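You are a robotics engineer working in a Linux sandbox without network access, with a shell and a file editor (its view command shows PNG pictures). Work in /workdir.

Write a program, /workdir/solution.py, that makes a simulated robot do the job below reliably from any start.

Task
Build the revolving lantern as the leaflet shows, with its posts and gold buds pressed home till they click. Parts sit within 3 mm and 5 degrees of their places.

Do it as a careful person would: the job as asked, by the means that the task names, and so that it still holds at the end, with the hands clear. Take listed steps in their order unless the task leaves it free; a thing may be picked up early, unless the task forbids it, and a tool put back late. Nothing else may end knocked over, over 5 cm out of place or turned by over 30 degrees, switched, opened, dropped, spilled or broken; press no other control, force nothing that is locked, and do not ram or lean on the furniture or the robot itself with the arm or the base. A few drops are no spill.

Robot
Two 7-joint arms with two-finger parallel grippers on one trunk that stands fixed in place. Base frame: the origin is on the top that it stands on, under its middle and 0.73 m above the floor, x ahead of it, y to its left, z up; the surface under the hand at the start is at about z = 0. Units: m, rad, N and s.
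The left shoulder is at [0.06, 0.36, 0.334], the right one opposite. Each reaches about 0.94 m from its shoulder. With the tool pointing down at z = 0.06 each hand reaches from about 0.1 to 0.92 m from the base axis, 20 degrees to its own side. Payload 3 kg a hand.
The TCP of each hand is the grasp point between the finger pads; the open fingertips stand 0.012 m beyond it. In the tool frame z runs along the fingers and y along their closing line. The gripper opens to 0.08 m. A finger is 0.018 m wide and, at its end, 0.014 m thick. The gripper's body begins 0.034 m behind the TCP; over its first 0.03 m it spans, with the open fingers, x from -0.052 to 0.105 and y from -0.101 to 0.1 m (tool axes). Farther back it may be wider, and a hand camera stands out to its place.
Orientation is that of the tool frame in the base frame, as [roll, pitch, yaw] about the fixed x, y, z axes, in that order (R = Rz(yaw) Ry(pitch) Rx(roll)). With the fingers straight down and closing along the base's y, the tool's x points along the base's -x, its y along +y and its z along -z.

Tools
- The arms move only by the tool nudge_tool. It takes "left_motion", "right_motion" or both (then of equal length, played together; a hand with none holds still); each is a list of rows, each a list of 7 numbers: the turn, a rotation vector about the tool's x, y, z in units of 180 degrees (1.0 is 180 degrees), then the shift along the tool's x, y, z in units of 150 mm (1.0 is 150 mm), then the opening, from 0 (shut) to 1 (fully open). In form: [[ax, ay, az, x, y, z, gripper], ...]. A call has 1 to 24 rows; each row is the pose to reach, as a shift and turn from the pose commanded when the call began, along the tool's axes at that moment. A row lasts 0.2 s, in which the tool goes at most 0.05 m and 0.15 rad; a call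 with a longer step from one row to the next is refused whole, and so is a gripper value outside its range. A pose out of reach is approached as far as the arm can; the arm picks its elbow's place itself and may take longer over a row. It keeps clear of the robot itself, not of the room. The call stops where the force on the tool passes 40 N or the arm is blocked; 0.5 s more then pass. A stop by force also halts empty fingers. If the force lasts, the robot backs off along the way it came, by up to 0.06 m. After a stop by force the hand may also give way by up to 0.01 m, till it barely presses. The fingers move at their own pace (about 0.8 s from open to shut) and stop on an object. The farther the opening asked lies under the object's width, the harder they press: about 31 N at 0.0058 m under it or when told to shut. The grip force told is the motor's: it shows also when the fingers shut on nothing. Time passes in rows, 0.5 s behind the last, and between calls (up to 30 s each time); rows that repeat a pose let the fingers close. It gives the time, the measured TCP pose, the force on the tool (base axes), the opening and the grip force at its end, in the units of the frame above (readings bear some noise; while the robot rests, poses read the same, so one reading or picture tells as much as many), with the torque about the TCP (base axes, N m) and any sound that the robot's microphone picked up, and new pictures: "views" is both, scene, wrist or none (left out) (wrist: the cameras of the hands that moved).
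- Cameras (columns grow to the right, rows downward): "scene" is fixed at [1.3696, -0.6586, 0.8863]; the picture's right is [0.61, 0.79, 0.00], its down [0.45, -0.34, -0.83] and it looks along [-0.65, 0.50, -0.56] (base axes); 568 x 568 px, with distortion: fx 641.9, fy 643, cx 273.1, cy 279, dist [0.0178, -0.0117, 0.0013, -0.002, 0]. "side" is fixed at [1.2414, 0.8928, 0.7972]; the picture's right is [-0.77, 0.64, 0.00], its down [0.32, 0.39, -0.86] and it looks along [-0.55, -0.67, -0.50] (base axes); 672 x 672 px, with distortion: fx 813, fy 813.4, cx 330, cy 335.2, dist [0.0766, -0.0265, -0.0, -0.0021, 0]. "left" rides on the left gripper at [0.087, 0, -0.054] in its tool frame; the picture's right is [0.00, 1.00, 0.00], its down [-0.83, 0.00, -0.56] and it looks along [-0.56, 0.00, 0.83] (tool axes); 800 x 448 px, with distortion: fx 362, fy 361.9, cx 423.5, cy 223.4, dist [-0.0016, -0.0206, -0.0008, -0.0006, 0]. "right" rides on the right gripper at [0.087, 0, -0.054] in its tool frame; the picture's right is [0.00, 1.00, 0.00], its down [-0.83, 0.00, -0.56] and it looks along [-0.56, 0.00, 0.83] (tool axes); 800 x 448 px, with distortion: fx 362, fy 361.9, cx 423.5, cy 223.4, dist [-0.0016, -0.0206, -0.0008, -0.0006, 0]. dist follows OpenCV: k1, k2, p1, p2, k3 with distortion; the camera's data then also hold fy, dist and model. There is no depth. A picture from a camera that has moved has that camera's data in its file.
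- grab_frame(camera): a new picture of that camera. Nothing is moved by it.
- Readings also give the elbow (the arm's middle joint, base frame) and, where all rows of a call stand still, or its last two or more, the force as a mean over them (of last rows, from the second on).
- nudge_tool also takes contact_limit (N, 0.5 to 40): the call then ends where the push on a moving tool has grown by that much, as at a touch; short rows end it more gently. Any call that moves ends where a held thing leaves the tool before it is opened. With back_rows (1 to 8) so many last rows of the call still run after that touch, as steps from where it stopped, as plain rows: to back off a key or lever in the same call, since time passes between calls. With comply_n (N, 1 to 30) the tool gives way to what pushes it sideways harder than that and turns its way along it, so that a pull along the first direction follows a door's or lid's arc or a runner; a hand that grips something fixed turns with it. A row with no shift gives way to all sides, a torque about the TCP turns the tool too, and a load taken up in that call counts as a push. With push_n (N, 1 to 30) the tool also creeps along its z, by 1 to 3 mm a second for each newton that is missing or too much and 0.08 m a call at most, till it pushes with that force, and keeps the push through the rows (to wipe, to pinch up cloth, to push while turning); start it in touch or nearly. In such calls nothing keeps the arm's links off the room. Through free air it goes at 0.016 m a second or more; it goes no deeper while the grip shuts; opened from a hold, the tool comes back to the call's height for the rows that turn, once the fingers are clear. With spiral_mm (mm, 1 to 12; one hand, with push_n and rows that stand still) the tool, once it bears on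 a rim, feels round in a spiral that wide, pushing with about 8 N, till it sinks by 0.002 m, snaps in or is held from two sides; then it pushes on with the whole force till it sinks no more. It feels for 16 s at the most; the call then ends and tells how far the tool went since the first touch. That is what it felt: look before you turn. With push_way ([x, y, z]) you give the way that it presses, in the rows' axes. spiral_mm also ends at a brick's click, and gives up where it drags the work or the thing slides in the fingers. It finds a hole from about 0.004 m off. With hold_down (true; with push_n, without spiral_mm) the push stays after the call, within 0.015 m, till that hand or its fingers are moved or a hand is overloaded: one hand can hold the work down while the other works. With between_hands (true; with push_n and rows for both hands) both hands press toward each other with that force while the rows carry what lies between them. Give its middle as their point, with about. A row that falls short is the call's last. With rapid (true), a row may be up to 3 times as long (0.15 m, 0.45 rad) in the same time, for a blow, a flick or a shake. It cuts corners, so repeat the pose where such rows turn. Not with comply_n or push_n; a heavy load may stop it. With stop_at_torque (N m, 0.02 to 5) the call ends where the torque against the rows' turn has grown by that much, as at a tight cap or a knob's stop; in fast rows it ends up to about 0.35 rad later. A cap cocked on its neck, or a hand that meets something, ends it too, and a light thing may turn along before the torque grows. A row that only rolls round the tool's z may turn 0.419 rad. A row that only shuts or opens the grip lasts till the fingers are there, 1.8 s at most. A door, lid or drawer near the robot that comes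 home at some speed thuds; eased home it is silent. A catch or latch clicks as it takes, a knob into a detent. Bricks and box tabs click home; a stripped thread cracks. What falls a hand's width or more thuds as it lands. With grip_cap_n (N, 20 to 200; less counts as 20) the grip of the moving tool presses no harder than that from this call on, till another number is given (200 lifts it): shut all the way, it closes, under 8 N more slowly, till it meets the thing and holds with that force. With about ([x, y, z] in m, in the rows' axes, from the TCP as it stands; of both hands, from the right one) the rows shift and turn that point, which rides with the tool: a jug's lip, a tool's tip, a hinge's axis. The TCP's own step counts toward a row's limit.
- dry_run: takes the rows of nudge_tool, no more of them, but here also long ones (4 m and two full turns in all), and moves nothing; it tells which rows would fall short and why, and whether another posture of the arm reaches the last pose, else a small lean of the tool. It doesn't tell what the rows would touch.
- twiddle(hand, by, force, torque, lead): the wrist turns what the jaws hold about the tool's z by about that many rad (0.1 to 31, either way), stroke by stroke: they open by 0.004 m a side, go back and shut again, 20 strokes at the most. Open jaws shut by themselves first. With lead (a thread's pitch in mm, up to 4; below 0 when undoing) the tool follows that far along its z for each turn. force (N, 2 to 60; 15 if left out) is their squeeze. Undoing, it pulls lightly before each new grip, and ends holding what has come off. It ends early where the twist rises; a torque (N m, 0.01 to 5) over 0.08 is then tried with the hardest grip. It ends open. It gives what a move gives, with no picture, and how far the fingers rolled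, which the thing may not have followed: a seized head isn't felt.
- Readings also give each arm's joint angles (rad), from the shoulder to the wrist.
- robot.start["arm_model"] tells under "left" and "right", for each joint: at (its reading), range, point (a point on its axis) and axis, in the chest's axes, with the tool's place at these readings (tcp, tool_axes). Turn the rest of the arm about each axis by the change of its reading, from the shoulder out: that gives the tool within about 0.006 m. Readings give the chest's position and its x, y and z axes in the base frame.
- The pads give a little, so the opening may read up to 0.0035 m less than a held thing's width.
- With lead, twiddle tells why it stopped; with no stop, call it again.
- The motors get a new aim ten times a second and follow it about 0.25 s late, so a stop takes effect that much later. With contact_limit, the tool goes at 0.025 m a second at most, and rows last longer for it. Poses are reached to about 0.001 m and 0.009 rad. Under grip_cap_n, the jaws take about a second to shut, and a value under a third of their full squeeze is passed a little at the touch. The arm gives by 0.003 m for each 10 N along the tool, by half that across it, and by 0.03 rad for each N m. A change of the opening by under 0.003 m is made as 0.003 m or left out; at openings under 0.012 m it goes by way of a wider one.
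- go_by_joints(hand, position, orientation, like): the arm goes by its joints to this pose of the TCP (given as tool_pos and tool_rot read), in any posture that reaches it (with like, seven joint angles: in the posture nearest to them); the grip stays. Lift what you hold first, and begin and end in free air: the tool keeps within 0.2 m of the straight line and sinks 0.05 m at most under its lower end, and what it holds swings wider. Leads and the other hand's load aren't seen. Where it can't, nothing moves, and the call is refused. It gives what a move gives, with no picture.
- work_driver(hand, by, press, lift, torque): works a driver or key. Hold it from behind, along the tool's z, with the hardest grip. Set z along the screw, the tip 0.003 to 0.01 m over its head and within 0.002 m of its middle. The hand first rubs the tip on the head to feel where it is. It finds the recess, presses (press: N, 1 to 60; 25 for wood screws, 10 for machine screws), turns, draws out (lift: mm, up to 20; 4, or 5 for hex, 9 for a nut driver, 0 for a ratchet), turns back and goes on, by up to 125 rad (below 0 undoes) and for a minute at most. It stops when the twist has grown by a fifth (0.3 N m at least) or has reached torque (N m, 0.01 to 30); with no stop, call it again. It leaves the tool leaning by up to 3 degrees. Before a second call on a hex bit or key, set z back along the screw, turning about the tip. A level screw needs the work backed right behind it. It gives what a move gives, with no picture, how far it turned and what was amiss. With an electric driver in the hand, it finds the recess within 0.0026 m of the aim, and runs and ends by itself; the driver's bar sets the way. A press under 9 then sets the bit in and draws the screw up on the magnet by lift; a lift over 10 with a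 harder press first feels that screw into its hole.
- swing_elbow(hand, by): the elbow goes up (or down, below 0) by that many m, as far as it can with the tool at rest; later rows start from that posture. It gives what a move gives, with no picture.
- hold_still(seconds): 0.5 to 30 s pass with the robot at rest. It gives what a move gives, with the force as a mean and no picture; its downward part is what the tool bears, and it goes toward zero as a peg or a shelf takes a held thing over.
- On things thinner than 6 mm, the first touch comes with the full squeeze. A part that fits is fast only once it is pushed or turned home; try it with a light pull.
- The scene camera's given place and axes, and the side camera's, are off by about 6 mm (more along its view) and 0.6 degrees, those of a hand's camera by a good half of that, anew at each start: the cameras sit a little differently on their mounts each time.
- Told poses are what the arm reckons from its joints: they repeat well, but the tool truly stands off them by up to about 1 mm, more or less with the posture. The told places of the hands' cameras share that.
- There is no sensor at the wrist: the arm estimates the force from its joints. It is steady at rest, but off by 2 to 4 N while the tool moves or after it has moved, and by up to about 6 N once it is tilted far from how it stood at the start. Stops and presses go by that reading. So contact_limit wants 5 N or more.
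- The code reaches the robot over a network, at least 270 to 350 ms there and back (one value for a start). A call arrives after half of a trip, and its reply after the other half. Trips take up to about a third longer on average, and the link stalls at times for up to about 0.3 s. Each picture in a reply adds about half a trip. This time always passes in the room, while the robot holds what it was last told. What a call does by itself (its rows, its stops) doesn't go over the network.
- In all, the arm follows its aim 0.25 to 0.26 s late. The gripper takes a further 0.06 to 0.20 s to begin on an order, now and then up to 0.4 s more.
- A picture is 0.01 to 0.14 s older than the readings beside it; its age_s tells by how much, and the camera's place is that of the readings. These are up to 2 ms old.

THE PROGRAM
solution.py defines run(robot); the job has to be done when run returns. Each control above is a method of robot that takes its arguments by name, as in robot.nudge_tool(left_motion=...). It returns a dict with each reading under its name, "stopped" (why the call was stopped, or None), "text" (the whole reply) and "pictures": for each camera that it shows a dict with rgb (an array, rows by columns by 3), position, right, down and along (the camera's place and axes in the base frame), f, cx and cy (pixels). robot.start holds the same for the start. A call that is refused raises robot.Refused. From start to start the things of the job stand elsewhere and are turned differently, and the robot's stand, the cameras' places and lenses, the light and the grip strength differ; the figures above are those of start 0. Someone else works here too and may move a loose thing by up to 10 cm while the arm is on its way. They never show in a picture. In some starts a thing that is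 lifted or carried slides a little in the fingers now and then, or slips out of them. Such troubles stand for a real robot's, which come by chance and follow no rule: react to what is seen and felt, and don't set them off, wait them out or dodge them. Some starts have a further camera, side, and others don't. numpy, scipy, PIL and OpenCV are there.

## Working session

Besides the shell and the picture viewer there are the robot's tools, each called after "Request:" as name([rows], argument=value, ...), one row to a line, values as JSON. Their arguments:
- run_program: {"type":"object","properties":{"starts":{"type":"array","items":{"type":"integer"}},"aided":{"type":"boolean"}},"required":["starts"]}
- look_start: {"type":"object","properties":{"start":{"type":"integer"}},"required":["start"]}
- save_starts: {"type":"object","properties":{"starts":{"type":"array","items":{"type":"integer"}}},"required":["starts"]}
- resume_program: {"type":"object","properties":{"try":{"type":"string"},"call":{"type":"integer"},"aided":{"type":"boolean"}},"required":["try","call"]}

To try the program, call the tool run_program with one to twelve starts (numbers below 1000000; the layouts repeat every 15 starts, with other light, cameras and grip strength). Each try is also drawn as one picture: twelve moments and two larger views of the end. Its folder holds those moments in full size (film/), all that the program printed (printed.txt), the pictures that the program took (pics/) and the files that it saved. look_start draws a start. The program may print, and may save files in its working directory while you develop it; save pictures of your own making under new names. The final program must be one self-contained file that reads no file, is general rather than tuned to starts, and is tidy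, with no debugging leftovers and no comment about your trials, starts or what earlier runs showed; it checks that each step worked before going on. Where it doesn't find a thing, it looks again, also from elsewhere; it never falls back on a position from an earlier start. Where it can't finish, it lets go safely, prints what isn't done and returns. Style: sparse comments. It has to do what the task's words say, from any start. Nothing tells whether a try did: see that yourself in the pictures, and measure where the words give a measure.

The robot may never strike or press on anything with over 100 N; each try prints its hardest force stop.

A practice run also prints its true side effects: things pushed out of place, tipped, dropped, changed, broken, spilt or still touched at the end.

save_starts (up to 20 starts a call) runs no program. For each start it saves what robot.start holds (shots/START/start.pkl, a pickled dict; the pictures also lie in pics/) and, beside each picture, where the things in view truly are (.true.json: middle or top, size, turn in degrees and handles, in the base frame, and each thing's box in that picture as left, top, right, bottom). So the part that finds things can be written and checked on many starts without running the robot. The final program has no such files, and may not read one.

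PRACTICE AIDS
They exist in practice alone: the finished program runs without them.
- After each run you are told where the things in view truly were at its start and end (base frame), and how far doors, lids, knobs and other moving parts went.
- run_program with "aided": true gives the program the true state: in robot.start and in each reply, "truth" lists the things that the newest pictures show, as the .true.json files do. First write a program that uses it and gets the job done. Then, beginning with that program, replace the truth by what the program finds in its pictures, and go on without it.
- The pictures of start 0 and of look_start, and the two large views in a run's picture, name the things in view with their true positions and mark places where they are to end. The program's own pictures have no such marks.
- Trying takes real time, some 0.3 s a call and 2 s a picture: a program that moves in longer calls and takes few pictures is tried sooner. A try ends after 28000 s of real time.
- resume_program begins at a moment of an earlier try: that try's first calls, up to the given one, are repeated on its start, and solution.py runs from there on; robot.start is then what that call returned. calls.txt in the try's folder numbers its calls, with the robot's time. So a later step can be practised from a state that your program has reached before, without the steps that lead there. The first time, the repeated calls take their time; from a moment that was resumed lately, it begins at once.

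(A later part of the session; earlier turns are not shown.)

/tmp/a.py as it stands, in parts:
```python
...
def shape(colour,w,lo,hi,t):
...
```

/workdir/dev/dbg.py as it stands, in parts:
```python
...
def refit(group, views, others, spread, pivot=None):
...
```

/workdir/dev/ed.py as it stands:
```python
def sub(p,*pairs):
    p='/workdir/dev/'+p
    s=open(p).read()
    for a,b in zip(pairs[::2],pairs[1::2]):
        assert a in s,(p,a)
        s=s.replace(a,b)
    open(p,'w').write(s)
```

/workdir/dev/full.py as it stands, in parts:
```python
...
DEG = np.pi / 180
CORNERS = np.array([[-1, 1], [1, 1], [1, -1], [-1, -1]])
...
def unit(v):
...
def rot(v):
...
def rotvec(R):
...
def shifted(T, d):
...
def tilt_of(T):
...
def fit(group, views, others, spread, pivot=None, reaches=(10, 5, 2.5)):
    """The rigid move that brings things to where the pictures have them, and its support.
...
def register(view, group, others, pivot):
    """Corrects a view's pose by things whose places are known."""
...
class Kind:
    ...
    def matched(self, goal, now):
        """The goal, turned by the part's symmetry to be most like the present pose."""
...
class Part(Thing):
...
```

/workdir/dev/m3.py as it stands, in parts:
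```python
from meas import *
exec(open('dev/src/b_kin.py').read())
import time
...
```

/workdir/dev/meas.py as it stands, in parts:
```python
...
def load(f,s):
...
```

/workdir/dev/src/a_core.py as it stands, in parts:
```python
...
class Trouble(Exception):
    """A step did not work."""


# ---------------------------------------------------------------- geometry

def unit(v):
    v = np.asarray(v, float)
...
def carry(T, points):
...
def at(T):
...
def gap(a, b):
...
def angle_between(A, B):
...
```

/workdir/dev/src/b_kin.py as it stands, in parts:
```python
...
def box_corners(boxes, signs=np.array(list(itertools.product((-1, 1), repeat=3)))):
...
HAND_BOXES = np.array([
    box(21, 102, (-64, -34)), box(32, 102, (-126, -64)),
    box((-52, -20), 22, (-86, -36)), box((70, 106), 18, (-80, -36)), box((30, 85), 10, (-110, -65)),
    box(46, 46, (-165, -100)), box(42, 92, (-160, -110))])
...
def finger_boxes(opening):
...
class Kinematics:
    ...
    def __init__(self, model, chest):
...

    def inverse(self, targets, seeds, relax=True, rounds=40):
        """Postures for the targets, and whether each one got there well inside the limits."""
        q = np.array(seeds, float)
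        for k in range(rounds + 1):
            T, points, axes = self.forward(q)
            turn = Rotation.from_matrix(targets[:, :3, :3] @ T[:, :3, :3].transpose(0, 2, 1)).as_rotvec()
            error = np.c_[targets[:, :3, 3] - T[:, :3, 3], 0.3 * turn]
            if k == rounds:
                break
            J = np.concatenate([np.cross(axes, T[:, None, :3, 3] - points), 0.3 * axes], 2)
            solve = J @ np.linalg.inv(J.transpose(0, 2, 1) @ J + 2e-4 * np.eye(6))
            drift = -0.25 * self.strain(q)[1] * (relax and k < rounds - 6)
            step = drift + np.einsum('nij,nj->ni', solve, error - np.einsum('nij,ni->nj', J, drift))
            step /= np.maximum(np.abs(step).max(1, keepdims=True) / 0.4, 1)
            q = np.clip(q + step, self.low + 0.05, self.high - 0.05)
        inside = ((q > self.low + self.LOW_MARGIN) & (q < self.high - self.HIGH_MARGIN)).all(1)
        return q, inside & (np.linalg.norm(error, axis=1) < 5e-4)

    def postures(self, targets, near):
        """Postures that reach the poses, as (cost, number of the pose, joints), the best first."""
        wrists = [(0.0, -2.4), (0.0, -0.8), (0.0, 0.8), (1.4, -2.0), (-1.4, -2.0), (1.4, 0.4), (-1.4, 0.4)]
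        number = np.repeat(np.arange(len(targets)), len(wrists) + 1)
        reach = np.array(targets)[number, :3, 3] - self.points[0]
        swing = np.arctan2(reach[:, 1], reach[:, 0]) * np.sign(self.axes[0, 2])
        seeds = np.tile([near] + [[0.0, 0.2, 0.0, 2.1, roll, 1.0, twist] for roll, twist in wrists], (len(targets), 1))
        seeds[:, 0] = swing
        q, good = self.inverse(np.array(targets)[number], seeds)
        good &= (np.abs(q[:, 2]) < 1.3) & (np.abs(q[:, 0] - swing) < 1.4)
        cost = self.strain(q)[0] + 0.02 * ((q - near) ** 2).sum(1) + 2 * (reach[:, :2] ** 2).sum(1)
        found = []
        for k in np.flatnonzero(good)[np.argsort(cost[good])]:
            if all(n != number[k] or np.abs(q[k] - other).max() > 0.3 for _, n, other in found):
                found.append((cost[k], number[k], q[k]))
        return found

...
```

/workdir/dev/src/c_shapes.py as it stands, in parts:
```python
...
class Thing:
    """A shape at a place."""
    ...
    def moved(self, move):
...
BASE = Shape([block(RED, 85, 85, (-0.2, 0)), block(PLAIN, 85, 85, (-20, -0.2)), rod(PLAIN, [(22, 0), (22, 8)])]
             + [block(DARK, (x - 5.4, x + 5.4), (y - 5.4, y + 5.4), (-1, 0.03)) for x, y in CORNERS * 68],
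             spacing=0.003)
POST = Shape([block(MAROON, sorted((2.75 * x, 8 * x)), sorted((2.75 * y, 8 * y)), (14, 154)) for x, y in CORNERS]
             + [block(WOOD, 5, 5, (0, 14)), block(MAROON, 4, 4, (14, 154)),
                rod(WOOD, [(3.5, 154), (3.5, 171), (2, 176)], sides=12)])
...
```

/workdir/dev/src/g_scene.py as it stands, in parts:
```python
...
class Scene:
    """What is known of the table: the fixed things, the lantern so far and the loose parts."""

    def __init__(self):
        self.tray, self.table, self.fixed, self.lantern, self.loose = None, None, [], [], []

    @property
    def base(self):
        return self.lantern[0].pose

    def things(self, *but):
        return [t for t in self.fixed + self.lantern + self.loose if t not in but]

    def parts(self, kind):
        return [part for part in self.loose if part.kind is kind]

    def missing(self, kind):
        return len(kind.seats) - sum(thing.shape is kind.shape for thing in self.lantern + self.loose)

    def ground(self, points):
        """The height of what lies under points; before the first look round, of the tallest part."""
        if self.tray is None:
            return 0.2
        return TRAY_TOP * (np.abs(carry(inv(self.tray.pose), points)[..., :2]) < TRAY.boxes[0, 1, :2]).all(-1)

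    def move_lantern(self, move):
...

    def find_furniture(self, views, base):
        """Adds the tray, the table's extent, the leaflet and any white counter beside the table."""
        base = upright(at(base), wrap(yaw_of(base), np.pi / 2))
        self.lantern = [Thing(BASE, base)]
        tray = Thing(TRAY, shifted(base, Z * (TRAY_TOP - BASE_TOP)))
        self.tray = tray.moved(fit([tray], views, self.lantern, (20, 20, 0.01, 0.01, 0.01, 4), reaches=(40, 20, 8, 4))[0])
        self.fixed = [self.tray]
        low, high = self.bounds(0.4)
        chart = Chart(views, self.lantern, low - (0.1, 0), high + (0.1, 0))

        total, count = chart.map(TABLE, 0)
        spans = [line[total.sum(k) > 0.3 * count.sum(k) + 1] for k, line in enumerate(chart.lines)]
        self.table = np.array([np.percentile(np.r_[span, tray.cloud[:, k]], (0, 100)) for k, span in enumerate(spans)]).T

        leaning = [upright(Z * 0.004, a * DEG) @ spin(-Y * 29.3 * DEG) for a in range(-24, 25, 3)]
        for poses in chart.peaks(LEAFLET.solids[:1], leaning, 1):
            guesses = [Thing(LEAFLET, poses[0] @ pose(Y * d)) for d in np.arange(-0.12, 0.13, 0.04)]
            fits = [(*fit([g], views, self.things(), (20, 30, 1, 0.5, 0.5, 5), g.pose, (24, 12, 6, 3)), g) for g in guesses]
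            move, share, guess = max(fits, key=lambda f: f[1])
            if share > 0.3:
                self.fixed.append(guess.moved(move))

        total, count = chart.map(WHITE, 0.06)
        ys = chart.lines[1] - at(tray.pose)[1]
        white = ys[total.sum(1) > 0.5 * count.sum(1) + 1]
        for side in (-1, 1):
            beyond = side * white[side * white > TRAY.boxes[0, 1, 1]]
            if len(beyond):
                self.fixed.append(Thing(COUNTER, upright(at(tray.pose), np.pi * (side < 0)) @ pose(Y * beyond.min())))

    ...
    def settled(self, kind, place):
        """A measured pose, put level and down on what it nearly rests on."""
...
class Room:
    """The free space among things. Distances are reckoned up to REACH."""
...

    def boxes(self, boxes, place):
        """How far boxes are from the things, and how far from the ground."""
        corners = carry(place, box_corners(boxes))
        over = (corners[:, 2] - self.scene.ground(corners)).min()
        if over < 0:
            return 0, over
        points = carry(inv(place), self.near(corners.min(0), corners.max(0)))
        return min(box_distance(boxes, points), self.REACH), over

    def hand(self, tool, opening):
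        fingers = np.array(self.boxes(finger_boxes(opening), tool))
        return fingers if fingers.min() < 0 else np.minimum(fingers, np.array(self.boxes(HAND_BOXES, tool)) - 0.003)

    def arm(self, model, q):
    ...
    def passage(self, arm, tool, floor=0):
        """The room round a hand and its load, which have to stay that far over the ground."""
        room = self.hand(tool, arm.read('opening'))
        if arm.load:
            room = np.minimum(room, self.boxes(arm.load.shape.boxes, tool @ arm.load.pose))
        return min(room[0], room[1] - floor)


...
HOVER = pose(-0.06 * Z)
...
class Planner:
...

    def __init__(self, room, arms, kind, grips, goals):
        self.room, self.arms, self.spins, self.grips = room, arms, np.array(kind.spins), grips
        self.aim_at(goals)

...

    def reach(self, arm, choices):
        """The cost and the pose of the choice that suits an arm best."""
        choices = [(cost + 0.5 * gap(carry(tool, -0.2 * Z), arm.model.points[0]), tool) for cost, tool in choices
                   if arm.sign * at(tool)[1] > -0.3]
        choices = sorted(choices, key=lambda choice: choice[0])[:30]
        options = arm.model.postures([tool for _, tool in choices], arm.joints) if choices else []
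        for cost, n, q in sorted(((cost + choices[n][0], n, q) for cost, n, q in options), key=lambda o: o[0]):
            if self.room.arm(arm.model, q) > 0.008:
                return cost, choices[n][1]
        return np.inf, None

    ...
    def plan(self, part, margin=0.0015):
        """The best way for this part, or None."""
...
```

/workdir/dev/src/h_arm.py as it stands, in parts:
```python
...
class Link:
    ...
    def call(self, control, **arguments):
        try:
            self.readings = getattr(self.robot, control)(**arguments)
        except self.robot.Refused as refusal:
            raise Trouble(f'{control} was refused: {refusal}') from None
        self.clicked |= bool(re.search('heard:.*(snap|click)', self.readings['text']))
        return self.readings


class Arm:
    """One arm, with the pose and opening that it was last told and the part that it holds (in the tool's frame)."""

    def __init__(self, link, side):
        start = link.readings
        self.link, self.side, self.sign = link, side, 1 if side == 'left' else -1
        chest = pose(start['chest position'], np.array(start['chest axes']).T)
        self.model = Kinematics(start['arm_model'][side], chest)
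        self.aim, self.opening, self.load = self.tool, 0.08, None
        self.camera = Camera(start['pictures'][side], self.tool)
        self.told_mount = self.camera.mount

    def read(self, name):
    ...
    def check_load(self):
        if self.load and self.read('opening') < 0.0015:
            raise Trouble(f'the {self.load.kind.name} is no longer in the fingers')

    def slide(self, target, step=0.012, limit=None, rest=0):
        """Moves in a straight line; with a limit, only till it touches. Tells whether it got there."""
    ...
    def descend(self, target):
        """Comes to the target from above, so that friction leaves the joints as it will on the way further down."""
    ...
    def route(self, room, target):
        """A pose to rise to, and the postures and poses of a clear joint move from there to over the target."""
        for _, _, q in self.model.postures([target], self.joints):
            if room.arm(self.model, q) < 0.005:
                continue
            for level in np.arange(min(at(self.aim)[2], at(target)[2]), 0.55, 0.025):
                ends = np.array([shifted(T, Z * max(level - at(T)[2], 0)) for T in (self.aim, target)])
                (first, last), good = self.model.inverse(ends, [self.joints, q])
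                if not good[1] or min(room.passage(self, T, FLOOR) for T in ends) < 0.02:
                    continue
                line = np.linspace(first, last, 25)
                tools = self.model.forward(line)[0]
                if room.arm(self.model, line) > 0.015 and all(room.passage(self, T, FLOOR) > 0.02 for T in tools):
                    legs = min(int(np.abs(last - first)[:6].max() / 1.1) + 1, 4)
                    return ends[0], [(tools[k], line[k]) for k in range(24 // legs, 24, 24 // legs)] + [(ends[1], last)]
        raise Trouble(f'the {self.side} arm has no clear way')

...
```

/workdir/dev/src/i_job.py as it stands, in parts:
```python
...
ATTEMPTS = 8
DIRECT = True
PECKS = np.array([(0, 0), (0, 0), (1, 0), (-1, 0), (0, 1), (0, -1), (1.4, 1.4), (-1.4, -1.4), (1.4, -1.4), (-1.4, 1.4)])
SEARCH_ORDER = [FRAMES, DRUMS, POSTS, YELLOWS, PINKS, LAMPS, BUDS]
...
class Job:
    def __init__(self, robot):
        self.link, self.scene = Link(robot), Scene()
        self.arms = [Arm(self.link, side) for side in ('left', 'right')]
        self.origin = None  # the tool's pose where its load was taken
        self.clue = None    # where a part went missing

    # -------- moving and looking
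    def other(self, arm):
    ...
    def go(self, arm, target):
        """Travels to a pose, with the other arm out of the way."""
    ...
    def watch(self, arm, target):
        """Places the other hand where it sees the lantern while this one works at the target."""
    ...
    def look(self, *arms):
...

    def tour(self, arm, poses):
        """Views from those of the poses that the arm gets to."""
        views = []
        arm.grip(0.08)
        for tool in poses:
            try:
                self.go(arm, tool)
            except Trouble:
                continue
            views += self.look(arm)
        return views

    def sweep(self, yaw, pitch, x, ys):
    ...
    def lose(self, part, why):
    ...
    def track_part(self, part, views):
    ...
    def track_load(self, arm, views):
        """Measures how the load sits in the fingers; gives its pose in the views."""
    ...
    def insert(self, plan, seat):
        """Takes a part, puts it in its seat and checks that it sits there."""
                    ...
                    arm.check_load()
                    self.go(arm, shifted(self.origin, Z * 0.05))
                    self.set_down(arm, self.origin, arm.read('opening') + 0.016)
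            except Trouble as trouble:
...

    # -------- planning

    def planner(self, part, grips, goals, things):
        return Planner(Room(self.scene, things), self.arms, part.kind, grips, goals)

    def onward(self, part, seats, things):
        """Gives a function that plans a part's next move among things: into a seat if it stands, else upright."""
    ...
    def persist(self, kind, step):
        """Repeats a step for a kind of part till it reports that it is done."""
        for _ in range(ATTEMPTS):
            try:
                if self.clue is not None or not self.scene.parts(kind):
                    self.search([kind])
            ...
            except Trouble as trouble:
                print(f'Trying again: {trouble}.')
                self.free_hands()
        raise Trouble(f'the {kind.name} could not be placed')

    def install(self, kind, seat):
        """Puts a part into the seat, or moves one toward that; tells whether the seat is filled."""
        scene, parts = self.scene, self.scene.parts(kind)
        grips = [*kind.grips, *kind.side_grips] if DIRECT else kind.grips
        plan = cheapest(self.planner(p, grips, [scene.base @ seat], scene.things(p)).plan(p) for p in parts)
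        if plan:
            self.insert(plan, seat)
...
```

```bash
cd /workdir/dev && cp -r src src_run016 && cat > /tmp/e1.py <<'EOF'
import sys; sys.path.insert(0,'/workdir/dev')
from ed import sub
sub('src/a_core.py','''    """A step did not work."""
''','''    """A step did not work."""


class NoWay(Trouble):
    """A move could not be begun."""
''')
sub('src/b_kin.py',
'def inverse(self, targets, seeds, relax=True, rounds=40):','def inverse(self, targets, seeds, relax=True, spare=0.0, rounds=40):',
'inside = ((q > self.low + self.LOW_MARGIN) & (q < self.high - self.HIGH_MARGIN)).all(1)',
'inside = np.minimum(q - self.low - self.LOW_MARGIN, self.high - self.HIGH_MARGIN - q).min(1) > spare',
'def postures(self, targets, near):','def postures(self, targets, near, spare=0.0):',
'len(wrists) + 1)','len(wrists))',
'np.tile([near] + [[0.0','np.tile([[0.0',
'self.inverse(np.array(targets)[number], seeds)','self.inverse(np.array(targets)[number], seeds, spare=spare)',
'good &= (np.abs(q[:, 2]) < 1.3) & (np.abs(q[:, 0] - swing) < 1.4)','good &= (np.abs(q[:, 2]) < 1.3 - spare) & (np.abs(q[:, 0] - swing) < 1.4 - spare)')
sub('src/g_scene.py',
'''    def boxes(self, boxes, place):
        """How far boxes are from the things, and how far from the ground."""
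        corners = carry(place, box_corners(boxes))
        over = (corners[:, 2] - self.scene.ground(corners)).min()''',
'''    def boxes(self, boxes, place, floor=0):
        """How far boxes are from the things, and how far over the ground or a higher floor."""
        corners = carry(place, box_corners(boxes))
        over = (corners[:, 2] - np.maximum(self.scene.ground(corners), floor)).min()''',
'''    def hand(self, tool, opening):
        fingers = np.array(self.boxes(finger_boxes(opening), tool))
        return fingers if fingers.min() < 0 else np.minimum(fingers, np.array(self.boxes(HAND_BOXES, tool)) - 0.003)''',
'''    def hand(self, tool, opening, floor=0):
        room = np.array(self.boxes(finger_boxes(opening), tool, floor))
        return room if room.min() < 0 else np.minimum(room, np.array(self.boxes(HAND_BOXES, tool, floor)) - 0.003)''',
'''        """The room round a hand and its load, which have to stay that far over the ground."""
        room = self.hand(tool, arm.read('opening'))
        if arm.load:
            room = np.minimum(room, self.boxes(arm.load.shape.boxes, tool @ arm.load.pose))
        return min(room[0], room[1] - floor)''',
'''        """The room round a hand and its load."""
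        room = self.hand(tool, arm.read('opening'), floor).min()
        return min(room, *self.boxes(arm.load.shape.boxes, tool @ arm.load.pose, floor)) if arm.load else room''',
'''    def __init__(self, room, arms, kind, grips, goals):
        self.room, self.arms, self.spins, self.grips = room, arms, np.array(kind.spins), grips
''','''    def __init__(self, room, arms, kind, grips, goals, failed):
        self.room, self.arms, self.spins, self.grips = room, arms, np.array(kind.spins), grips
        self.failed = [(plan.arm, tool) for plan in failed for tool in (plan.pick, plan.place)]
''',
'''        choices = [(cost + 0.5 * gap(carry(tool, -0.2 * Z), arm.model.points[0]), tool) for cost, tool in choices
                   if arm.sign * at(tool)[1] > -0.3]
''','''        choices = [(cost + 0.5 * gap(carry(tool, -0.2 * Z), arm.model.points[0]) + self.failures(arm, tool), tool)
                   for cost, tool in choices if arm.sign * at(tool)[1] > -0.3]
''',
'''    def reach(self, arm, choices):''','''    def failures(self, arm, tool):
        return sum(a is arm and gap(at(tool), at(T)) < 0.02 and angle_between(tool, T) < 0.7 for a, T in self.failed)

    def reach(self, arm, choices):''',
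'choices], arm.joints) if choices','choices], arm.joints, 0.1) if choices',
'self.room.arm(arm.model, q) > 0.008','self.room.arm(arm.model, q) > 0.012')
sub('src/h_arm.py',
"raise Trouble(f'{control} was refused","raise NoWay(f'{control} was refused",
"raise Trouble(f'the {self.side} arm has no clear way')","raise NoWay(f'the {self.side} arm has no clear way')",
"room.arm(self.model, q) < 0.005","room.arm(self.model, q) < 0.004",
)
sub('src/i_job.py','DIRECT = True\n','',
"        grips = [*kind.grips, *kind.side_grips] if DIRECT else kind.grips\n","        grips = [*kind.grips, *kind.side_grips]\n",
"part.kind, grips, goals)\n\n    def onward","part.kind, grips, goals, self.failed)\n\n    def onward",
'''        self.origin = None  # the tool's pose where its load was taken
        self.clue = None    # where a part went missing
''','''        self.plan, self.failed = None, []   # the move in hand, and those that went wrong in this step
        self.clue = None                    # where a part went missing
''',
'''            except Trouble:
                continue
            views += self.look(arm)''','''            except NoWay:
                continue
            views += self.look(arm)''')
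EOF
python3 /tmp/e1.py && grep -n "" src/i_job.py | sed -n 128,160p
```

```text
128:        if sum(line.length.sum() for line in newest) > 120:
129:            share = min(share, newest_share)
130:        if share < 0.7 * part.kind.least:
131:            self.lose(part, 'is not where it was')
132:        part.pose = self.scene.settled(part.kind, move @ part.pose)
133:
134:    def track_load(self, arm, views):
135:        """Measures how the load sits in the fingers; gives its pose in the views."""
136:        tool = views[0].tool
137:        held = arm.load.moved(tool)
138:        move, share = refit([held], views, self.scene.things(), (1, 0.4, 1.5, 0.4, 0.8, 1), tool)
139:        if share > 0.15:
140:            arm.load.pose = inv(tool) @ move @ held.pose
141:        return tool @ arm.load.pose
142:
143:    def track_lantern(self, views, others, seat):
144:        """Measures where the lantern stands, and makes the views agree with it round the seat."""
145:        scene = self.scene
146:        others = others + scene.fixed + scene.loose
147:        move, share = refit(scene.lantern, views, others, (2, 2, 0.3, 0.02, 0.02, 1), scene.base)
148:        if share < 0.25:
149:            raise Trouble('the lantern is not where it was')
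150:        scene.move_lantern(move)
151:        firm = [thing for thing in scene.lantern if thing.shape in (BASE, POST)]
152:        for view in views:
153:            register(view, firm, others + scene.lantern[len(firm):], scene.base @ seat)
154:
155:    # -------- handling
156:
157:    def take(self, plan):
158:        """Looks at the part twice, grips it, lifts it and sees how it sits in the fingers."""
159:        arm, part, grip, scene = plan.arm, plan.part, plan.grip, self.scene
160:        room = self.room(arm)
```

```bash
cd /workdir/dev && diff -r src src_run016 | head -150
```

```text
diff -r src/a_core.py src_run016/a_core.py
23,26d22
< class NoWay(Trouble):
<     """A move could not be begun."""
< 
< 
diff -r src/b_kin.py src_run016/b_kin.py
68c68
<     def inverse(self, targets, seeds, relax=True, spare=0.0, rounds=40):
---
>     def inverse(self, targets, seeds, relax=True, rounds=40):
83c83
<         inside = np.minimum(q - self.low - self.LOW_MARGIN, self.high - self.HIGH_MARGIN - q).min(1) > spare
---
>         inside = ((q > self.low + self.LOW_MARGIN) & (q < self.high - self.HIGH_MARGIN)).all(1)
86c86
<     def postures(self, targets, near, spare=0.0):
---
>     def postures(self, targets, near):
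89c89
<         number = np.repeat(np.arange(len(targets)), len(wrists))
---
>         number = np.repeat(np.arange(len(targets)), len(wrists) + 1)
92c92
<         seeds = np.tile([[0.0, 0.2, 0.0, 2.1, roll, 1.0, twist] for roll, twist in wrists], (len(targets), 1))
---
>         seeds = np.tile([near] + [[0.0, 0.2, 0.0, 2.1, roll, 1.0, twist] for roll, twist in wrists], (len(targets), 1))
94,95c94,95
<         q, good = self.inverse(np.array(targets)[number], seeds, spare=spare)
<         good &= (np.abs(q[:, 2]) < 1.3 - spare) & (np.abs(q[:, 0] - swing) < 1.4 - spare)
---
>         q, good = self.inverse(np.array(targets)[number], seeds)
>         good &= (np.abs(q[:, 2]) < 1.3) & (np.abs(q[:, 0] - swing) < 1.4)
diff -r src/g_scene.py src_run016/g_scene.py
146,147c146,147
<     def boxes(self, boxes, place, floor=0):
<         """How far boxes are from the things, and how far over the ground or a higher floor."""
---
>     def boxes(self, boxes, place):
>         """How far boxes are from the things, and how far from the ground."""
149c149
<         over = (corners[:, 2] - np.maximum(self.scene.ground(corners), floor)).min()
---
>         over = (corners[:, 2] - self.scene.ground(corners)).min()
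155,157c155,157
<     def hand(self, tool, opening, floor=0):
<         room = np.array(self.boxes(finger_boxes(opening), tool, floor))
<         return room if room.min() < 0 else np.minimum(room, np.array(self.boxes(HAND_BOXES, tool, floor)) - 0.003)
---
>     def hand(self, tool, opening):
>         fingers = np.array(self.boxes(finger_boxes(opening), tool))
>         return fingers if fingers.min() < 0 else np.minimum(fingers, np.array(self.boxes(HAND_BOXES, tool)) - 0.003)
166,168c166,170
<         """The room round a hand and its load."""
<         room = self.hand(tool, arm.read('opening'), floor).min()
<         return min(room, *self.boxes(arm.load.shape.boxes, tool @ arm.load.pose, floor)) if arm.load else room
---
>         """The room round a hand and its load, which have to stay that far over the ground."""
>         room = self.hand(tool, arm.read('opening'))
>         if arm.load:
>             room = np.minimum(room, self.boxes(arm.load.shape.boxes, tool @ arm.load.pose))
>         return min(room[0], room[1] - floor)
197c199
<     def __init__(self, room, arms, kind, grips, goals, failed):
---
>     def __init__(self, room, arms, kind, grips, goals):
199d200
<         self.failed = [(plan.arm, tool) for plan in failed for tool in (plan.pick, plan.place)]
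217,219d217
<     def failures(self, arm, tool):
<         return sum(a is arm and gap(at(tool), at(T)) < 0.02 and angle_between(tool, T) < 0.7 for a, T in self.failed)
< 
222,223c220,221
<         choices = [(cost + 0.5 * gap(carry(tool, -0.2 * Z), arm.model.points[0]) + self.failures(arm, tool), tool)
<                    for cost, tool in choices if arm.sign * at(tool)[1] > -0.3]
---
>         choices = [(cost + 0.5 * gap(carry(tool, -0.2 * Z), arm.model.points[0]), tool) for cost, tool in choices
>                    if arm.sign * at(tool)[1] > -0.3]
225c223
<         options = arm.model.postures([tool for _, tool in choices], arm.joints, 0.1) if choices else []
---
>         options = arm.model.postures([tool for _, tool in choices], arm.joints) if choices else []
227c225
<             if self.room.arm(arm.model, q) > 0.012:
---
>             if self.room.arm(arm.model, q) > 0.008:
diff -r src/h_arm.py src_run016/h_arm.py
18c18
<             raise NoWay(f'{control} was refused: {refusal}') from None
---
>             raise Trouble(f'{control} was refused: {refusal}') from None
116c116
<             if room.arm(self.model, q) < 0.004:
---
>             if room.arm(self.model, q) < 0.005:
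128c128
<         raise NoWay(f'the {self.side} arm has no clear way')
---
>         raise Trouble(f'the {self.side} arm has no clear way')
diff -r src/i_job.py src_run016/i_job.py
5a6
> DIRECT = True
21,22c22,23
<         self.plan, self.failed = None, []   # the move in hand, and those that went wrong in this step
<         self.clue = None                    # where a part went missing
---
>         self.origin = None  # the tool's pose where its load was taken
>         self.clue = None    # where a part went missing
65c66
<             except NoWay:
---
>             except Trouble:
295c296
<         return Planner(Room(self.scene, things), self.arms, part.kind, grips, goals, self.failed)
---
>         return Planner(Room(self.scene, things), self.arms, part.kind, grips, goals)
341c342
<         grips = [*kind.grips, *kind.side_grips]
---
>         grips = [*kind.grips, *kind.side_grips] if DIRECT else kind.grips
```

```bash
cd /workdir/dev && cat > /tmp/e2.py <<'EOF'
import sys; sys.path.insert(0,'/workdir/dev')
from ed import sub
s=open('/workdir/dev/src/i_job.py').read()
a=s.index('    def track_load(self, arm, views):'); b=s.index('    # -------- planning')
new='''    def track_load(self, arm, views):
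        """Measures how the load has slid and swivelled along the pads; gives its pose in the views."""
        tool, slip = views[0].tool, arm.load.pose @ inv(arm.grasp)
        expected = tool @ pose(at(slip) * (1, 0, 1), rot(rotvec(slip) * Y)) @ arm.grasp
        best = 0.15
        for sag in (0, 0.008):
            held = Thing(arm.load.shape, shifted(expected, -Z * sag))
            move, share = refit([held], views, self.scene.things(), (1, 0.4, 1.5, 0.3, 0.8, 0.4), tool)
            if share > best:
                best, arm.load.pose = share + 0.08, inv(tool) @ move @ held.pose
        return tool @ arm.load.pose

    def track_lantern(self, views, others, seat):
        """Measures where the lantern stands, and makes the views agree with it round the seat."""
        scene = self.scene
        others = others + scene.fixed + scene.loose
        move, share = refit(scene.lantern, views, others, (2, 2, 0.3, 0.02, 0.02, 1), scene.base)
        if share < 0.25:
            scene.find_lantern(views, others)
            raise Trouble('the lantern is not where it was')
        scene.move_lantern(move)
        firm = [thing for thing in scene.lantern if thing.shape in (BASE, POST)]
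        for view in views:
            register(view, firm, others + scene.lantern[len(firm):], scene.base @ seat)

    # -------- handling

    def approach(self, plan):
        """Looks at the part from beside and from over it; gives the tool's pose for the grip."""
        arm, part, grip, room = plan.arm, plan.part, plan.grip, self.room(plan.arm)
        asides = (shifted(plan.pick @ pose((0, y, -0.09)), Z * z) for z in np.arange(0, 0.4, 0.03) for y in (0.07, -0.07))
        asides = [tool for tool in asides if room.passage(arm, tool) > 0.022][:4]
        views, pick = list(itertools.islice(self.visit(arm, asides), 1)), plan.pick
        for hover in (False, True) if views else (True,):
            if hover:
                self.go(arm, pick @ HOVER)
                views += self.look(arm)
            self.track_part(part, views)
            pick = part.kind.matched(part.pose, pick @ inv(grip.pose)) @ grip.pose
        if Room(self.scene, self.scene.things(part)).hand(pick, grip.opening).min() < 0.0005:
            raise Trouble(f'there is no room round the {part.kind.name}')
        return pick

    def take(self, plan):
        """Grips a part, lifts it and sees how it sits in the fingers."""
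        arm, part, grip = plan.arm, plan.part, plan.grip
        self.plan = plan
        arm.grip(grip.opening)
        pick = plan.pick = self.approach(plan)
        arm.slide(pick @ pose(-0.035 * Z))
        arm.slide(pick, step=0.005, limit=8)
        if np.linalg.norm(at(arm.tool) - at(pick)) > 0.003:
            arm.slide(pick @ HOVER)
            raise Trouble(f'the fingers met something at the {part.kind.name}')
        arm.grasp = pose(at(inv(arm.tool) @ pick) * (1, 0, 1)) @ inv(grip.pose)
        arm.grip(0)
        if not max(grip.width - 0.009, 0.0015) < arm.read('opening') < grip.width + 0.004:
            arm.grip(grip.opening)
            arm.slide(pick @ HOVER)
            self.lose(part, 'was not caught')
        self.scene.loose.remove(part)
        arm.load = Part(part.kind, arm.grasp)
        arm.slide(shifted(pick, Z * 0.06), step=0.008)
        self.track_load(arm, self.look(arm))

    def let_go(self, arm):
        """Opens the fingers; gives the part as it was left."""
        part = Part(arm.load.kind, arm.tool @ arm.load.pose)
        arm.load = None
        self.scene.loose.append(part)
        arm.grip(self.plan.grip.opening)
        return part

    def set_down(self, arm, tool):
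        """Rests the load where it would be with the tool at this pose, had it not slipped."""
        kind, grip = arm.load.kind, self.plan.grip
        goal = tool @ inv(grip.pose)
        self.go(arm, shifted(tool, Z * 0.04))
        if tilt_of(goal) < 5 * DEG:
            seen = self.track_load(arm, self.look(arm))
            true = kind.matched(goal, seen) @ inv(seen) @ arm.aim
            if self.room(arm).hand(true, grip.opening).min() > 0.001:
                tool = true
        for peck in PECKS[1:] if kind.rack else PECKS[:1]:
            arm.descend(shifted(tool, peck + Z * 0.025))
            arm.slide(shifted(tool, peck - Z * 0.008), step=0.002, limit=6)
            if at(arm.tool)[2] < at(tool)[2] + 0.005:
                break
        part = self.let_go(arm)
        part.pose = self.scene.settled(kind, part.pose)
        arm.slide(arm.aim @ HOVER)

    def shift(self, plan):
        """Moves a part to another resting place."""
        self.take(plan)
        self.set_down(plan.arm, plan.place)

    def line_up(self, arm, seat):
        """Brings the load over its seat, by both cameras; gives the aim at which it would be seated."""
        kind = arm.load.kind
        for attempt in range(5):
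            views = self.look(arm, self.other(arm))
            self.track_lantern(views, [arm.held], seat)
            seen = self.track_load(arm, views)
            goal = kind.matched(self.scene.base @ seat, seen)
            if attempt == 0 or angle_between(goal, seen) > 0.8 * DEG:
                tool = goal @ inv(seen) @ arm.aim
            else:
                tool = shifted(arm.aim, at(goal) - at(seen))
                if np.linalg.norm((at(goal) + Z * kind.lead - at(seen)) * (1, 1, 0.3)) < 0.0007:
                    break
            arm.descend(shifted(tool, Z * kind.lead))
        return tool

    def enter(self, arm, tool):
        """Lowers the load, slowly where it may touch; tells whether it has found its way in."""
        kind = arm.load.kind
        stages = [(kind.lead - 0.036, 0.002), (0.008, 0.005)] if kind.lead > 0.05 else []
        for height, step in stages + [(0.002 if kind.clicks else -0.005, 0.002)]:
            if not arm.slide(shifted(tool, Z * height), step, limit=7):
                break
        return at(arm.tool)[2] - at(tool)[2] < kind.entered

    def press_home(self, arm, tool):
        """Presses till it clicks. The arm gives away from its shoulder, so the aim leans toward that."""
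        way = -Z - 0.2 * unit((at(tool) - arm.model.points[0]) * (1, 1, 0))
        for depth in (0.009, 0.016):
            if not self.link.clicked:
                arm.slide(shifted(tool, way * depth), step=0.003, limit=36, rest=2)
                arm.slide(shifted(tool, Z * (at(arm.tool) - at(tool))[2]), step=0.005)
        return self.link.clicked

    def insert(self, plan, seat):
        """Takes a part, puts it in its seat and checks that it sits there."""
        arm, kind, scene = plan.arm, plan.part.kind, self.scene
        self.take(plan)
        self.watch(arm, plan.place)
        self.go(arm, shifted(plan.place, Z * (kind.lead + 0.012)))
        self.link.clicked = False
        for peck in PECKS:
            tool = shifted(self.line_up(arm, seat), peck)
            if peck.any():
                arm.descend(shifted(tool, Z * kind.lead))
            entered = self.enter(arm, tool)
            if (self.link.clicked or entered and self.press_home(arm, tool)) if kind.clicks else entered:
                break
            arm.slide(shifted(tool, Z * (kind.lead + 0.01)), step=0.008)
        else:
            raise Trouble(f'the {kind.name} does not go in')
        part = self.let_go(arm)
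        if kind.clicks:
            scene.build_in(part, seat)
        arm.slide(shifted(arm.aim, Z * 0.06))
        if not kind.clicks:
            self.check_seated(arm, part, seat)
            scene.build_in(part, seat)

    def check_seated(self, arm, part, seat):
        kind, scene = part.kind, self.scene
        views = self.look(arm, self.other(arm))
        self.track_lantern(views, [], seat)
        goal = Thing(kind.shape, kind.matched(scene.base @ seat, part.pose))
        move, share = refit([goal], views, scene.things(part), (0.7, 0.7, 1.5, 1, 1, 1))
        part.pose = move @ goal.pose
        if share < 0.5 * kind.least:
            self.lose(part, 'is not in its place')
        if np.linalg.norm(part.middle - goal.middle) > 0.003 or angle_between(goal.pose, part.pose) > 5 * DEG:
            raise Trouble(f'the {kind.name} does not sit right')

    def put_back(self, arm):
        self.set_down(arm, self.plan.pick)

    def put_below(self, arm):
        for _ in range(5):
            if not arm.slide(shifted(arm.aim, -Z * 0.1), step=0.005, limit=6):
                break
        part = self.let_go(arm)
        arm.slide(shifted(arm.aim, Z * 0.06))
        self.lose(part, 'had to be let go')

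    def free_hands(self):
        """After a trouble: puts down what is held, or notes where it was lost."""
        for arm, put in itertools.product(self.arms, (self.put_back, self.put_below)):
            try:
                if arm.load and not arm.empty:
                    put(arm)
            except Trouble as trouble:
                print(f'On putting it down: {trouble}.')
            if arm.load and arm.empty:
                self.clue, arm.load = arm.held.middle, None

'''
open('/workdir/dev/src/i_job.py','w').write(s[:a]+new+s[b:])
sub('src/i_job.py',
'PECKS = np.array([(0, 0), (0, 0), (1, 0), (-1, 0), (0, 1), (0, -1), (1.4, 1.4), (-1.4, -1.4), (1.4, -1.4), (-1.4, 1.4)])',
'PECKS = 0.0013 * np.array([0 * X, 0 * X, X, -X, Y, -Y, *(1.4 * (x * X + y * Y) for x, y in CORNERS)])',
'''    def tour(self, arm, poses):
        """Views from those of the poses that the arm gets to."""
        views = []
        arm.grip(0.08)
        for tool in poses:
            try:
                self.go(arm, tool)
            except NoWay:
                continue
            views += self.look(arm)
        return views
''','''    def visit(self, arm, poses):
        """Yields views from those of the poses to which there is a way."""
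        for tool in poses:
            try:
                self.go(arm, tool)
            except NoWay:
                continue
            yield from self.look(arm)

    def tour(self, arm, poses):
        arm.grip(0.08)
        return list(self.visit(arm, poses))
''',
'''        for _ in range(ATTEMPTS):
            try:
                if self.clue''','''        self.failed = []
        for _ in range(ATTEMPTS):
            self.plan = None
            try:
                if self.clue''',
'''                print(f'Trying again: {trouble}.')
''','''                print(f'Trying again: {trouble}.')
                self.failed += [self.plan] if self.plan else []
''',
'''        scene, parts = self.scene, self.scene.parts(kind)
''','''        scene, parts = self.scene, self.scene.parts(kind)
        if scene.filled(kind, seat):
            return True
''')
sub('src/h_arm.py',
'self.aim, self.opening, self.load = self.tool, 0.08, None','self.aim, self.opening, self.load, self.grasp = self.tool, 0.08, None, None',
'''    """One arm, with the pose and opening that it was last told and the part that it holds (in the tool's frame)."""''',
'''    """One arm, with the pose and opening that it was last told.

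    load is the part that it holds, in the tool's frame; grasp is that part's pose as it was gripped."""''',
'''    @property
    def held(self):''','''    @property
    def empty(self):
        return self.read('opening') < 0.0015

    @property
    def held(self):''',
"if self.load and self.read('opening') < 0.0015:","if self.load and self.empty:")
sub('src/g_scene.py','''    def ground(self, points):''','''    def filled(self, kind, seat):
        return any(t.shape is kind.shape and gap(at(t.pose), at(self.base @ seat)) < 0.01 for t in self.lantern)

    def build_in(self, part, seat):
        self.loose.remove(part)
        self.lantern.append(Thing(part.shape, part.kind.matched(self.base @ seat, part.pose)))

    def ground(self, points):''',
'''    def find_furniture(self, views, base):''','''    def find_lantern(self, views, others):
        """Looks for the lantern all round the place where it stood."""
        results = []
        for step in (pose((x, y, 0)) for x, y in itertools.product(np.linspace(-0.09, 0.09, 7), repeat=2)):
            group = [thing.moved(step) for thing in self.lantern]
            move, share = fit(group, views, others, (15, 15, 0.3, 0.02, 0.02, 8), step @ self.base, (24, 12, 5, 2.5))
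            results.append((share, move @ step))
        share, move = max(results, key=lambda result: result[0])
        if share > 0.3:
            self.move_lantern(move)

    def find_furniture(self, views, base):''')
EOF
python3 /tmp/e2.py && ./build.sh dev/dbg.py && cd /workdir/dev && cat off.py | head -40 && (timeout 560 python3 t17.py 0 1 2 3 4 5 6 > /tmp/a.txt 2>&1 & timeout 560 python3 t17.py 7 8 9 10 11 12 13 14 > /tmp/b.txt 2>&1; wait); cat /tmp/a.txt /tmp/b.txt | grep -v "ins \(top\|drum\|post\|yel\|pink\)"
```

```text
import sys,os,time,pickle,glob; sys.path.insert(0,'/workdir/dev')
os.environ['OMP_NUM_THREADS']='1'
os.system('cd /workdir && cat dev/src/*.py > dev/full.py')
from full import *
from mont import mont
import sv
np.set_printoptions(precision=2,suppress=True,linewidth=200)
def tool_of(p,r): return pose(p,Rotation.from_euler('xyz',r).as_matrix())
def survey(n,cal=False):
    st,o=sv.load(n)
    cams={s:Camera(st['pictures'][s],tool_of(st[s+'_tool_pos'],st[s+'_tool_rot'])) for s in ('left','right')}
    nom={s:c.mount for s,c in cams.items()}
    if cal:
        for s,(m,t) in pickle.load(open('/workdir/dev/cal.pkl','rb'))[n].items(): cams[s].mount,cams[s].tray=m,t
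    V=[View(cams[v['side']],v['pic']['rgb'],pose(v['pos'],Camera(v['pic'],np.eye(4)).mount@inv(nom[v['side']])),0.08) for v in o]
    for v,w in zip(V,o): v.tag,v.side=w['tag'],w['side']
    by=[-0.045,0.055,-0.045,0.055,-0.045,0.055,0.105,-0.045,-0.045,0.105,0.055,0.055,0.055,0.055,-0.045][n]
    return st,cams,V,by
def truths(n):
    import json
    out=[]
    for f in glob.glob('/workdir/shots/%d/pics/*.true.json'%n):
        for t in json.load(open(f))['things']:
            if not any(t['name']==u['name'] and t['centre']==u['centre'] for u in out): out.append(t)
    return out
def draw(view,things,others=(),zoom=4,pad=12,size=None,reach=2.5,whole=False):
    L=outlines(things,[view],others)
    uv=np.concatenate([view.project(t.cloud) for t in things]); lo=np.maximum(uv.min(0)-pad,0).astype(int); hi=np.minimum(uv.max(0)+pad,view.camera.size).astype(int)
    if whole: lo,hi=np.zeros(2,int),view.camera.size
    if (hi-lo).min()<5: return np.zeros((size or 10,size or 10,3),np.uint8)
    if size: zoom=size/max(hi-lo)
    im=cv2.resize(np.ascontiguousarray(view.rgb[lo[1]:hi[1],lo[0]:hi[0],::-1]),None,fx=zoom,fy=zoom,interpolation=cv2.INTER_CUBIC)
    f=lambda p:tuple(np.round(((p-lo+.5)*zoom-.5)*8).astype(int).tolist())
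    for l in L:
        l.measure(np.eye(4),reach); e,w,P,_=l.errors(np.eye(4),2.5)
        for p,a in zip(view.project(P),w/np.maximum(l.length,1e-6)): cv2.circle(im,f(p),9,(0,255,0) if a>.4 else (255,0,0),-1,cv2.LINE_AA,3)
    return im

def true_things(n,by):
    out=[('base',BASE,upright([0.475,by,0.04])),('tray',TRAY,upright([0.475,by,0.012]))]
== layout 0
  shift bud l 3.3 pick([473  82] y-90 l0) place(y-44 l0 z26) [410. 205.  23.]
  shift bud l 2.8 pick([424 111] y-164 l0) place(y-180 l0 z27) [346. 155.  23.]
  shift bud l 5.4 pick([652 221] y0 l0) place(y15 l0 z26) [611. 165.  23.]
  ins lamp r 4.7 pick([ 438 -207] y90 l12) place(y90 l12 z137)
  ins bud l 5.7 pick([420 214] y-135 l0) place(y105 l90 z204)
  ins bud l 5.7 pick([359 155] y-180 l0) place(y60 l90 z204)
  shift bud l 7.3 pick([508 153] y165 l0) place(y90 l90 z203) [476.  21. 190.]
  ins bud r 5.2 pick([476  21] y90 l0) place(y90 l0 z206)
  ins bud l 6.6 pick([602 174] y-45 l0) place(y-105 l90 z204)
  t 26.8
== layout 1
  shift bud l 3.9 pick([597 108] y-180 l0) place(y14 l0 z26) [601. 410.  23.]
  ins lamp r 2.8 pick([613 -76] y0 l0) place(y90 l0 z137)
  ins bud l 6.2 pick([573 302] y117 l0) place(y90 l90 z204)
  ins bud l 6.1 pick([530 453] y50 l0) place(y75 l90 z204)
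  ins bud l 8.4 pick([601 395] y90 l15) place(y-90 l75 z206)
Trying again: no bud is within reach.
FAIL no
  t 11.9
== layout 2
  shift bud l 4.1 pick([353 -34] y-160 l0) place(y-27 l0 z26) [611. 225.  23.]
  shift bud l 4.1 pick([ 631 -112] y-103 l0) place(y0 l0 z27) [585. 315.  23.]
  ins lamp l 3.7 pick([ 374 -166] y-90 l0) place(y-90 l0 z137)
Trying again: no pink screen is within reach.
FAIL no
  t 13.9
== layout 3
  shift lamp r 3.3 pick([ 402 -466] y-92 l0) place(y-45 l0 z22) [ 461. -405.   18.]
  shift bud l 3.6 pick([596 105] y-10 l0) place(y1 l0 z26) [600. 451.  23.]
  shift bud l 4.0 pick([550 223] y-154 l0) place(y-135 l0 z27) [531. 266.  23.]
  shift lamp r 7.2 pick([ 498 -442] y135 l10) place(y15 l80 z53) [ 560. -444.   -0.]
  ins lamp r 2.4 pick([ 560 -444] y15 l0) place(y90 l0 z136)
  ins bud l 5.9 pick([593 266] y41 l0) place(y105 l90 z204)
  ins bud l 5.6 pick([604 339] y-19 l0) place(y75 l90 z204)
  ins bud l 8.4 pick([600 436] y90 l15) place(y-90 l75 z205)
  shift bud l 7.5 pick([521 257] y-135 l0) place(y-90 l90 z203) [475. 122. 189.]
  ins bud l 4.8 pick([475 122] y-90 l0) place(y-90 l0 z205)
  t 29.2
== layout 4
  shift bud l 6.1 pick([651 -87] y0 l0) place(y2 l0 z26) [612. 324.  25.]
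  shift lamp r 4.6 pick([ 505 -573] y-102 l10) place(y45 l10 z16) [ 561. -585.   22.]
  shift lamp r 6.9 pick([ 598 -548] y-135 l20) place(y30 l80 z53) [ 600. -546.   -0.]
  ins lamp r 2.4 pick([ 600 -546] y0 l0) place(y90 l0 z136)
Trying again: no pink screen is within reach.
FAIL no
  t 16.5
== layout 5
  shift bud l 3.3 pick([357  97] y-3 l0) place(y-90 l0 z27) [581. 341.  23.]
  ins lamp r 2.5 pick([ 551 -108] y75 l0) place(y90 l0 z137)
  ins bud l 5.7 pick([581 354] y-90 l0) place(y105 l90 z204)
  ins bud l 7.0 pick([589 466] y22 l0) place(y75 l90 z204)
  ins bud l 9.0 pick([670 320] y122 l8) place(y-90 l75 z205)
Trying again: no bud is within reach.
FAIL no
  t 32.2
== layout 6
  shift bud l 5.2 pick([346 199] y-170 l0) place(y7 l0 z26) [586. 406.  23.]
  ins lamp l 2.6 pick([568 247] y-105 l0) place(y-90 l0 z137)
  ins bud l 5.6 pick([514 304] y-111 l0) place(y105 l90 z204)
  ins bud l 5.7 pick([599 406] y-180 l6) place(y75 l90 z204)
  ins bud l 7.4 pick([592 292] y130 l0) place(y-90 l90 z204)
Trying again: no bud is within reach.
FAIL no
  t 32.5
== layout 7
  shift bud l 3.8 pick([599  50] y-10 l0) place(y1 l0 z26) [600. 270.  23.]
  ins lamp r 2.9 pick([614 -76] y-15 l0) place(y90 l0 z137)
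Trying again: no pink screen is within reach.
FAIL no
  t 10.7
== layout 8
  shift bud l 3.7 pick([497 118] y-30 l0) place(y-45 l0 z27) [590. 345.  23.]
  shift bud l 2.5 pick([444 128] y176 l0) place(y-45 l0 z27) [451. 144.  23.]
  shift bud l 4.2 pick([345 138] y-180 l0) place(y-154 l0 z26) [360. 159.  23.]
  shift bud l 4.2 pick([659  10] y-180 l0) place(y-11 l0 z26) [540. 140.  28.]
  ins lamp r 2.4 pick([ 616 -206] y0 l0) place(y90 l0 z137)
Trying again: no pink screen is within reach.
FAIL no
  t 21.7
== layout 9
  shift bud l 4.3 pick([590 106] y10 l0) place(y4 l0 z26) [591. 396.  23.]
  ins lamp r 2.7 pick([ 603 -182] y45 l0) place(y90 l0 z137)
  ins bud l 5.7 pick([581 386] y45 l0) place(y105 l90 z205)
  ins bud l 5.9 pick([629 468] y91 l0) place(y75 l90 z205)
  ins bud l 7.8 pick([620 316] y-18 l15) place(y-90 l75 z206)
  ins bud r 11.0 pick([652 -69] y168 l0) place(y75 l90 z205)
  t 28.1
== layout 10
  shift bud l 4.2 pick([506 191] y160 l0) place(y2 l0 z26) [585. 255.  23.]
  shift bud l 3.8 pick([674 134] y-160 l0) place(y-3 l0 z26) [600. 370.  27.]
  ins lamp r 2.6 pick([ 588 -109] y75 l0) place(y90 l0 z136)
  ins bud l 5.6 pick([504 261] y-91 l0) place(y105 l90 z204)
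  ins bud l 5.4 pick([465 312] y119 l0) place(y75 l90 z204)
  ins bud l 7.2 pick([600 255] y-180 l15) place(y-90 l75 z205)
  ins bud l 7.7 pick([600 355] y90 l18) place(y-105 l90 z204)
  t 18.8
== layout 11
  shift bud l 4.6 pick([657 383] y0 l0) place(y-162 l0 z26) [586. 415.  23.]
  shift bud l 4.0 pick([602  13] y30 l0) place(y-20 l0 z26) [561. 240.  23.]
  ins lamp l 4.6 pick([355  -6] y-150 l12) place(y-90 l12 z136)
  ins bud l 5.7 pick([561 254] y-90 l0) place(y105 l90 z204)
  ins bud l 5.6 pick([599 415] y-180 l0) place(y75 l90 z204)
  ins bud l 8.5 pick([621 304] y-92 l15) place(y-90 l75 z205)
  ins bud l 7.9 pick([475 264] y-91 l15) place(y90 l75 z205)
  t 18.5
== layout 12
  shift bud l 5.8 pick([611   0] y-110 l0) place(y-147 l0 z29) [510. 306.  23.]
  shift bud l 5.7 pick([682 157] y170 l0) place(y-46 l0 z26) [350. 285.  23.]
  ins lamp r 2.9 pick([599 -75] y90 l0) place(y90 l0 z137)
  ins bud l 6.1 pick([520 297] y135 l0) place(y105 l90 z204)
  ins bud l 6.3 pick([360 295] y-135 l0) place(y75 l90 z204)
  ins bud l 7.7 pick([605 281] y-49 l15) place(y-90 l75 z206)
  ins bud l 7.0 pick([611 415] y-117 l0) place(y-105 l90 z204)
  t 21.0
== layout 13
  shift bud l 5.0 pick([296 306] y0 l0) place(y17 l0 z26) [371. 405.  23.]
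  shift bud l 6.2 pick([613 -47] y-92 l0) place(y-45 l0 z29) [349. 325.  23.]
  ins lamp r 2.6 pick([ 599 -119] y75 l0) place(y90 l0 z137)
  ins bud l 5.7 pick([447 354] y54 l0) place(y105 l90 z204)
  ins bud l 6.1 pick([361 396] y45 l0) place(y75 l90 z204)
  ins bud l 8.3 pick([360 315] y135 l15) place(y-90 l75 z206)
  ins bud l 10.7 pick([621 209] y113 l10) place(y90 l75 z206)
  t 15.1
== layout 14
  shift bud l 5.1 pick([650 180] y177 l0) place(y0 l0 z27) [616. 195.  23.]
  ins lamp r 2.3 pick([ 611 -361] y30 l0) place(y90 l0 z136)
Trying again: no pink screen is within reach.
FAIL no
  t 10.8
```

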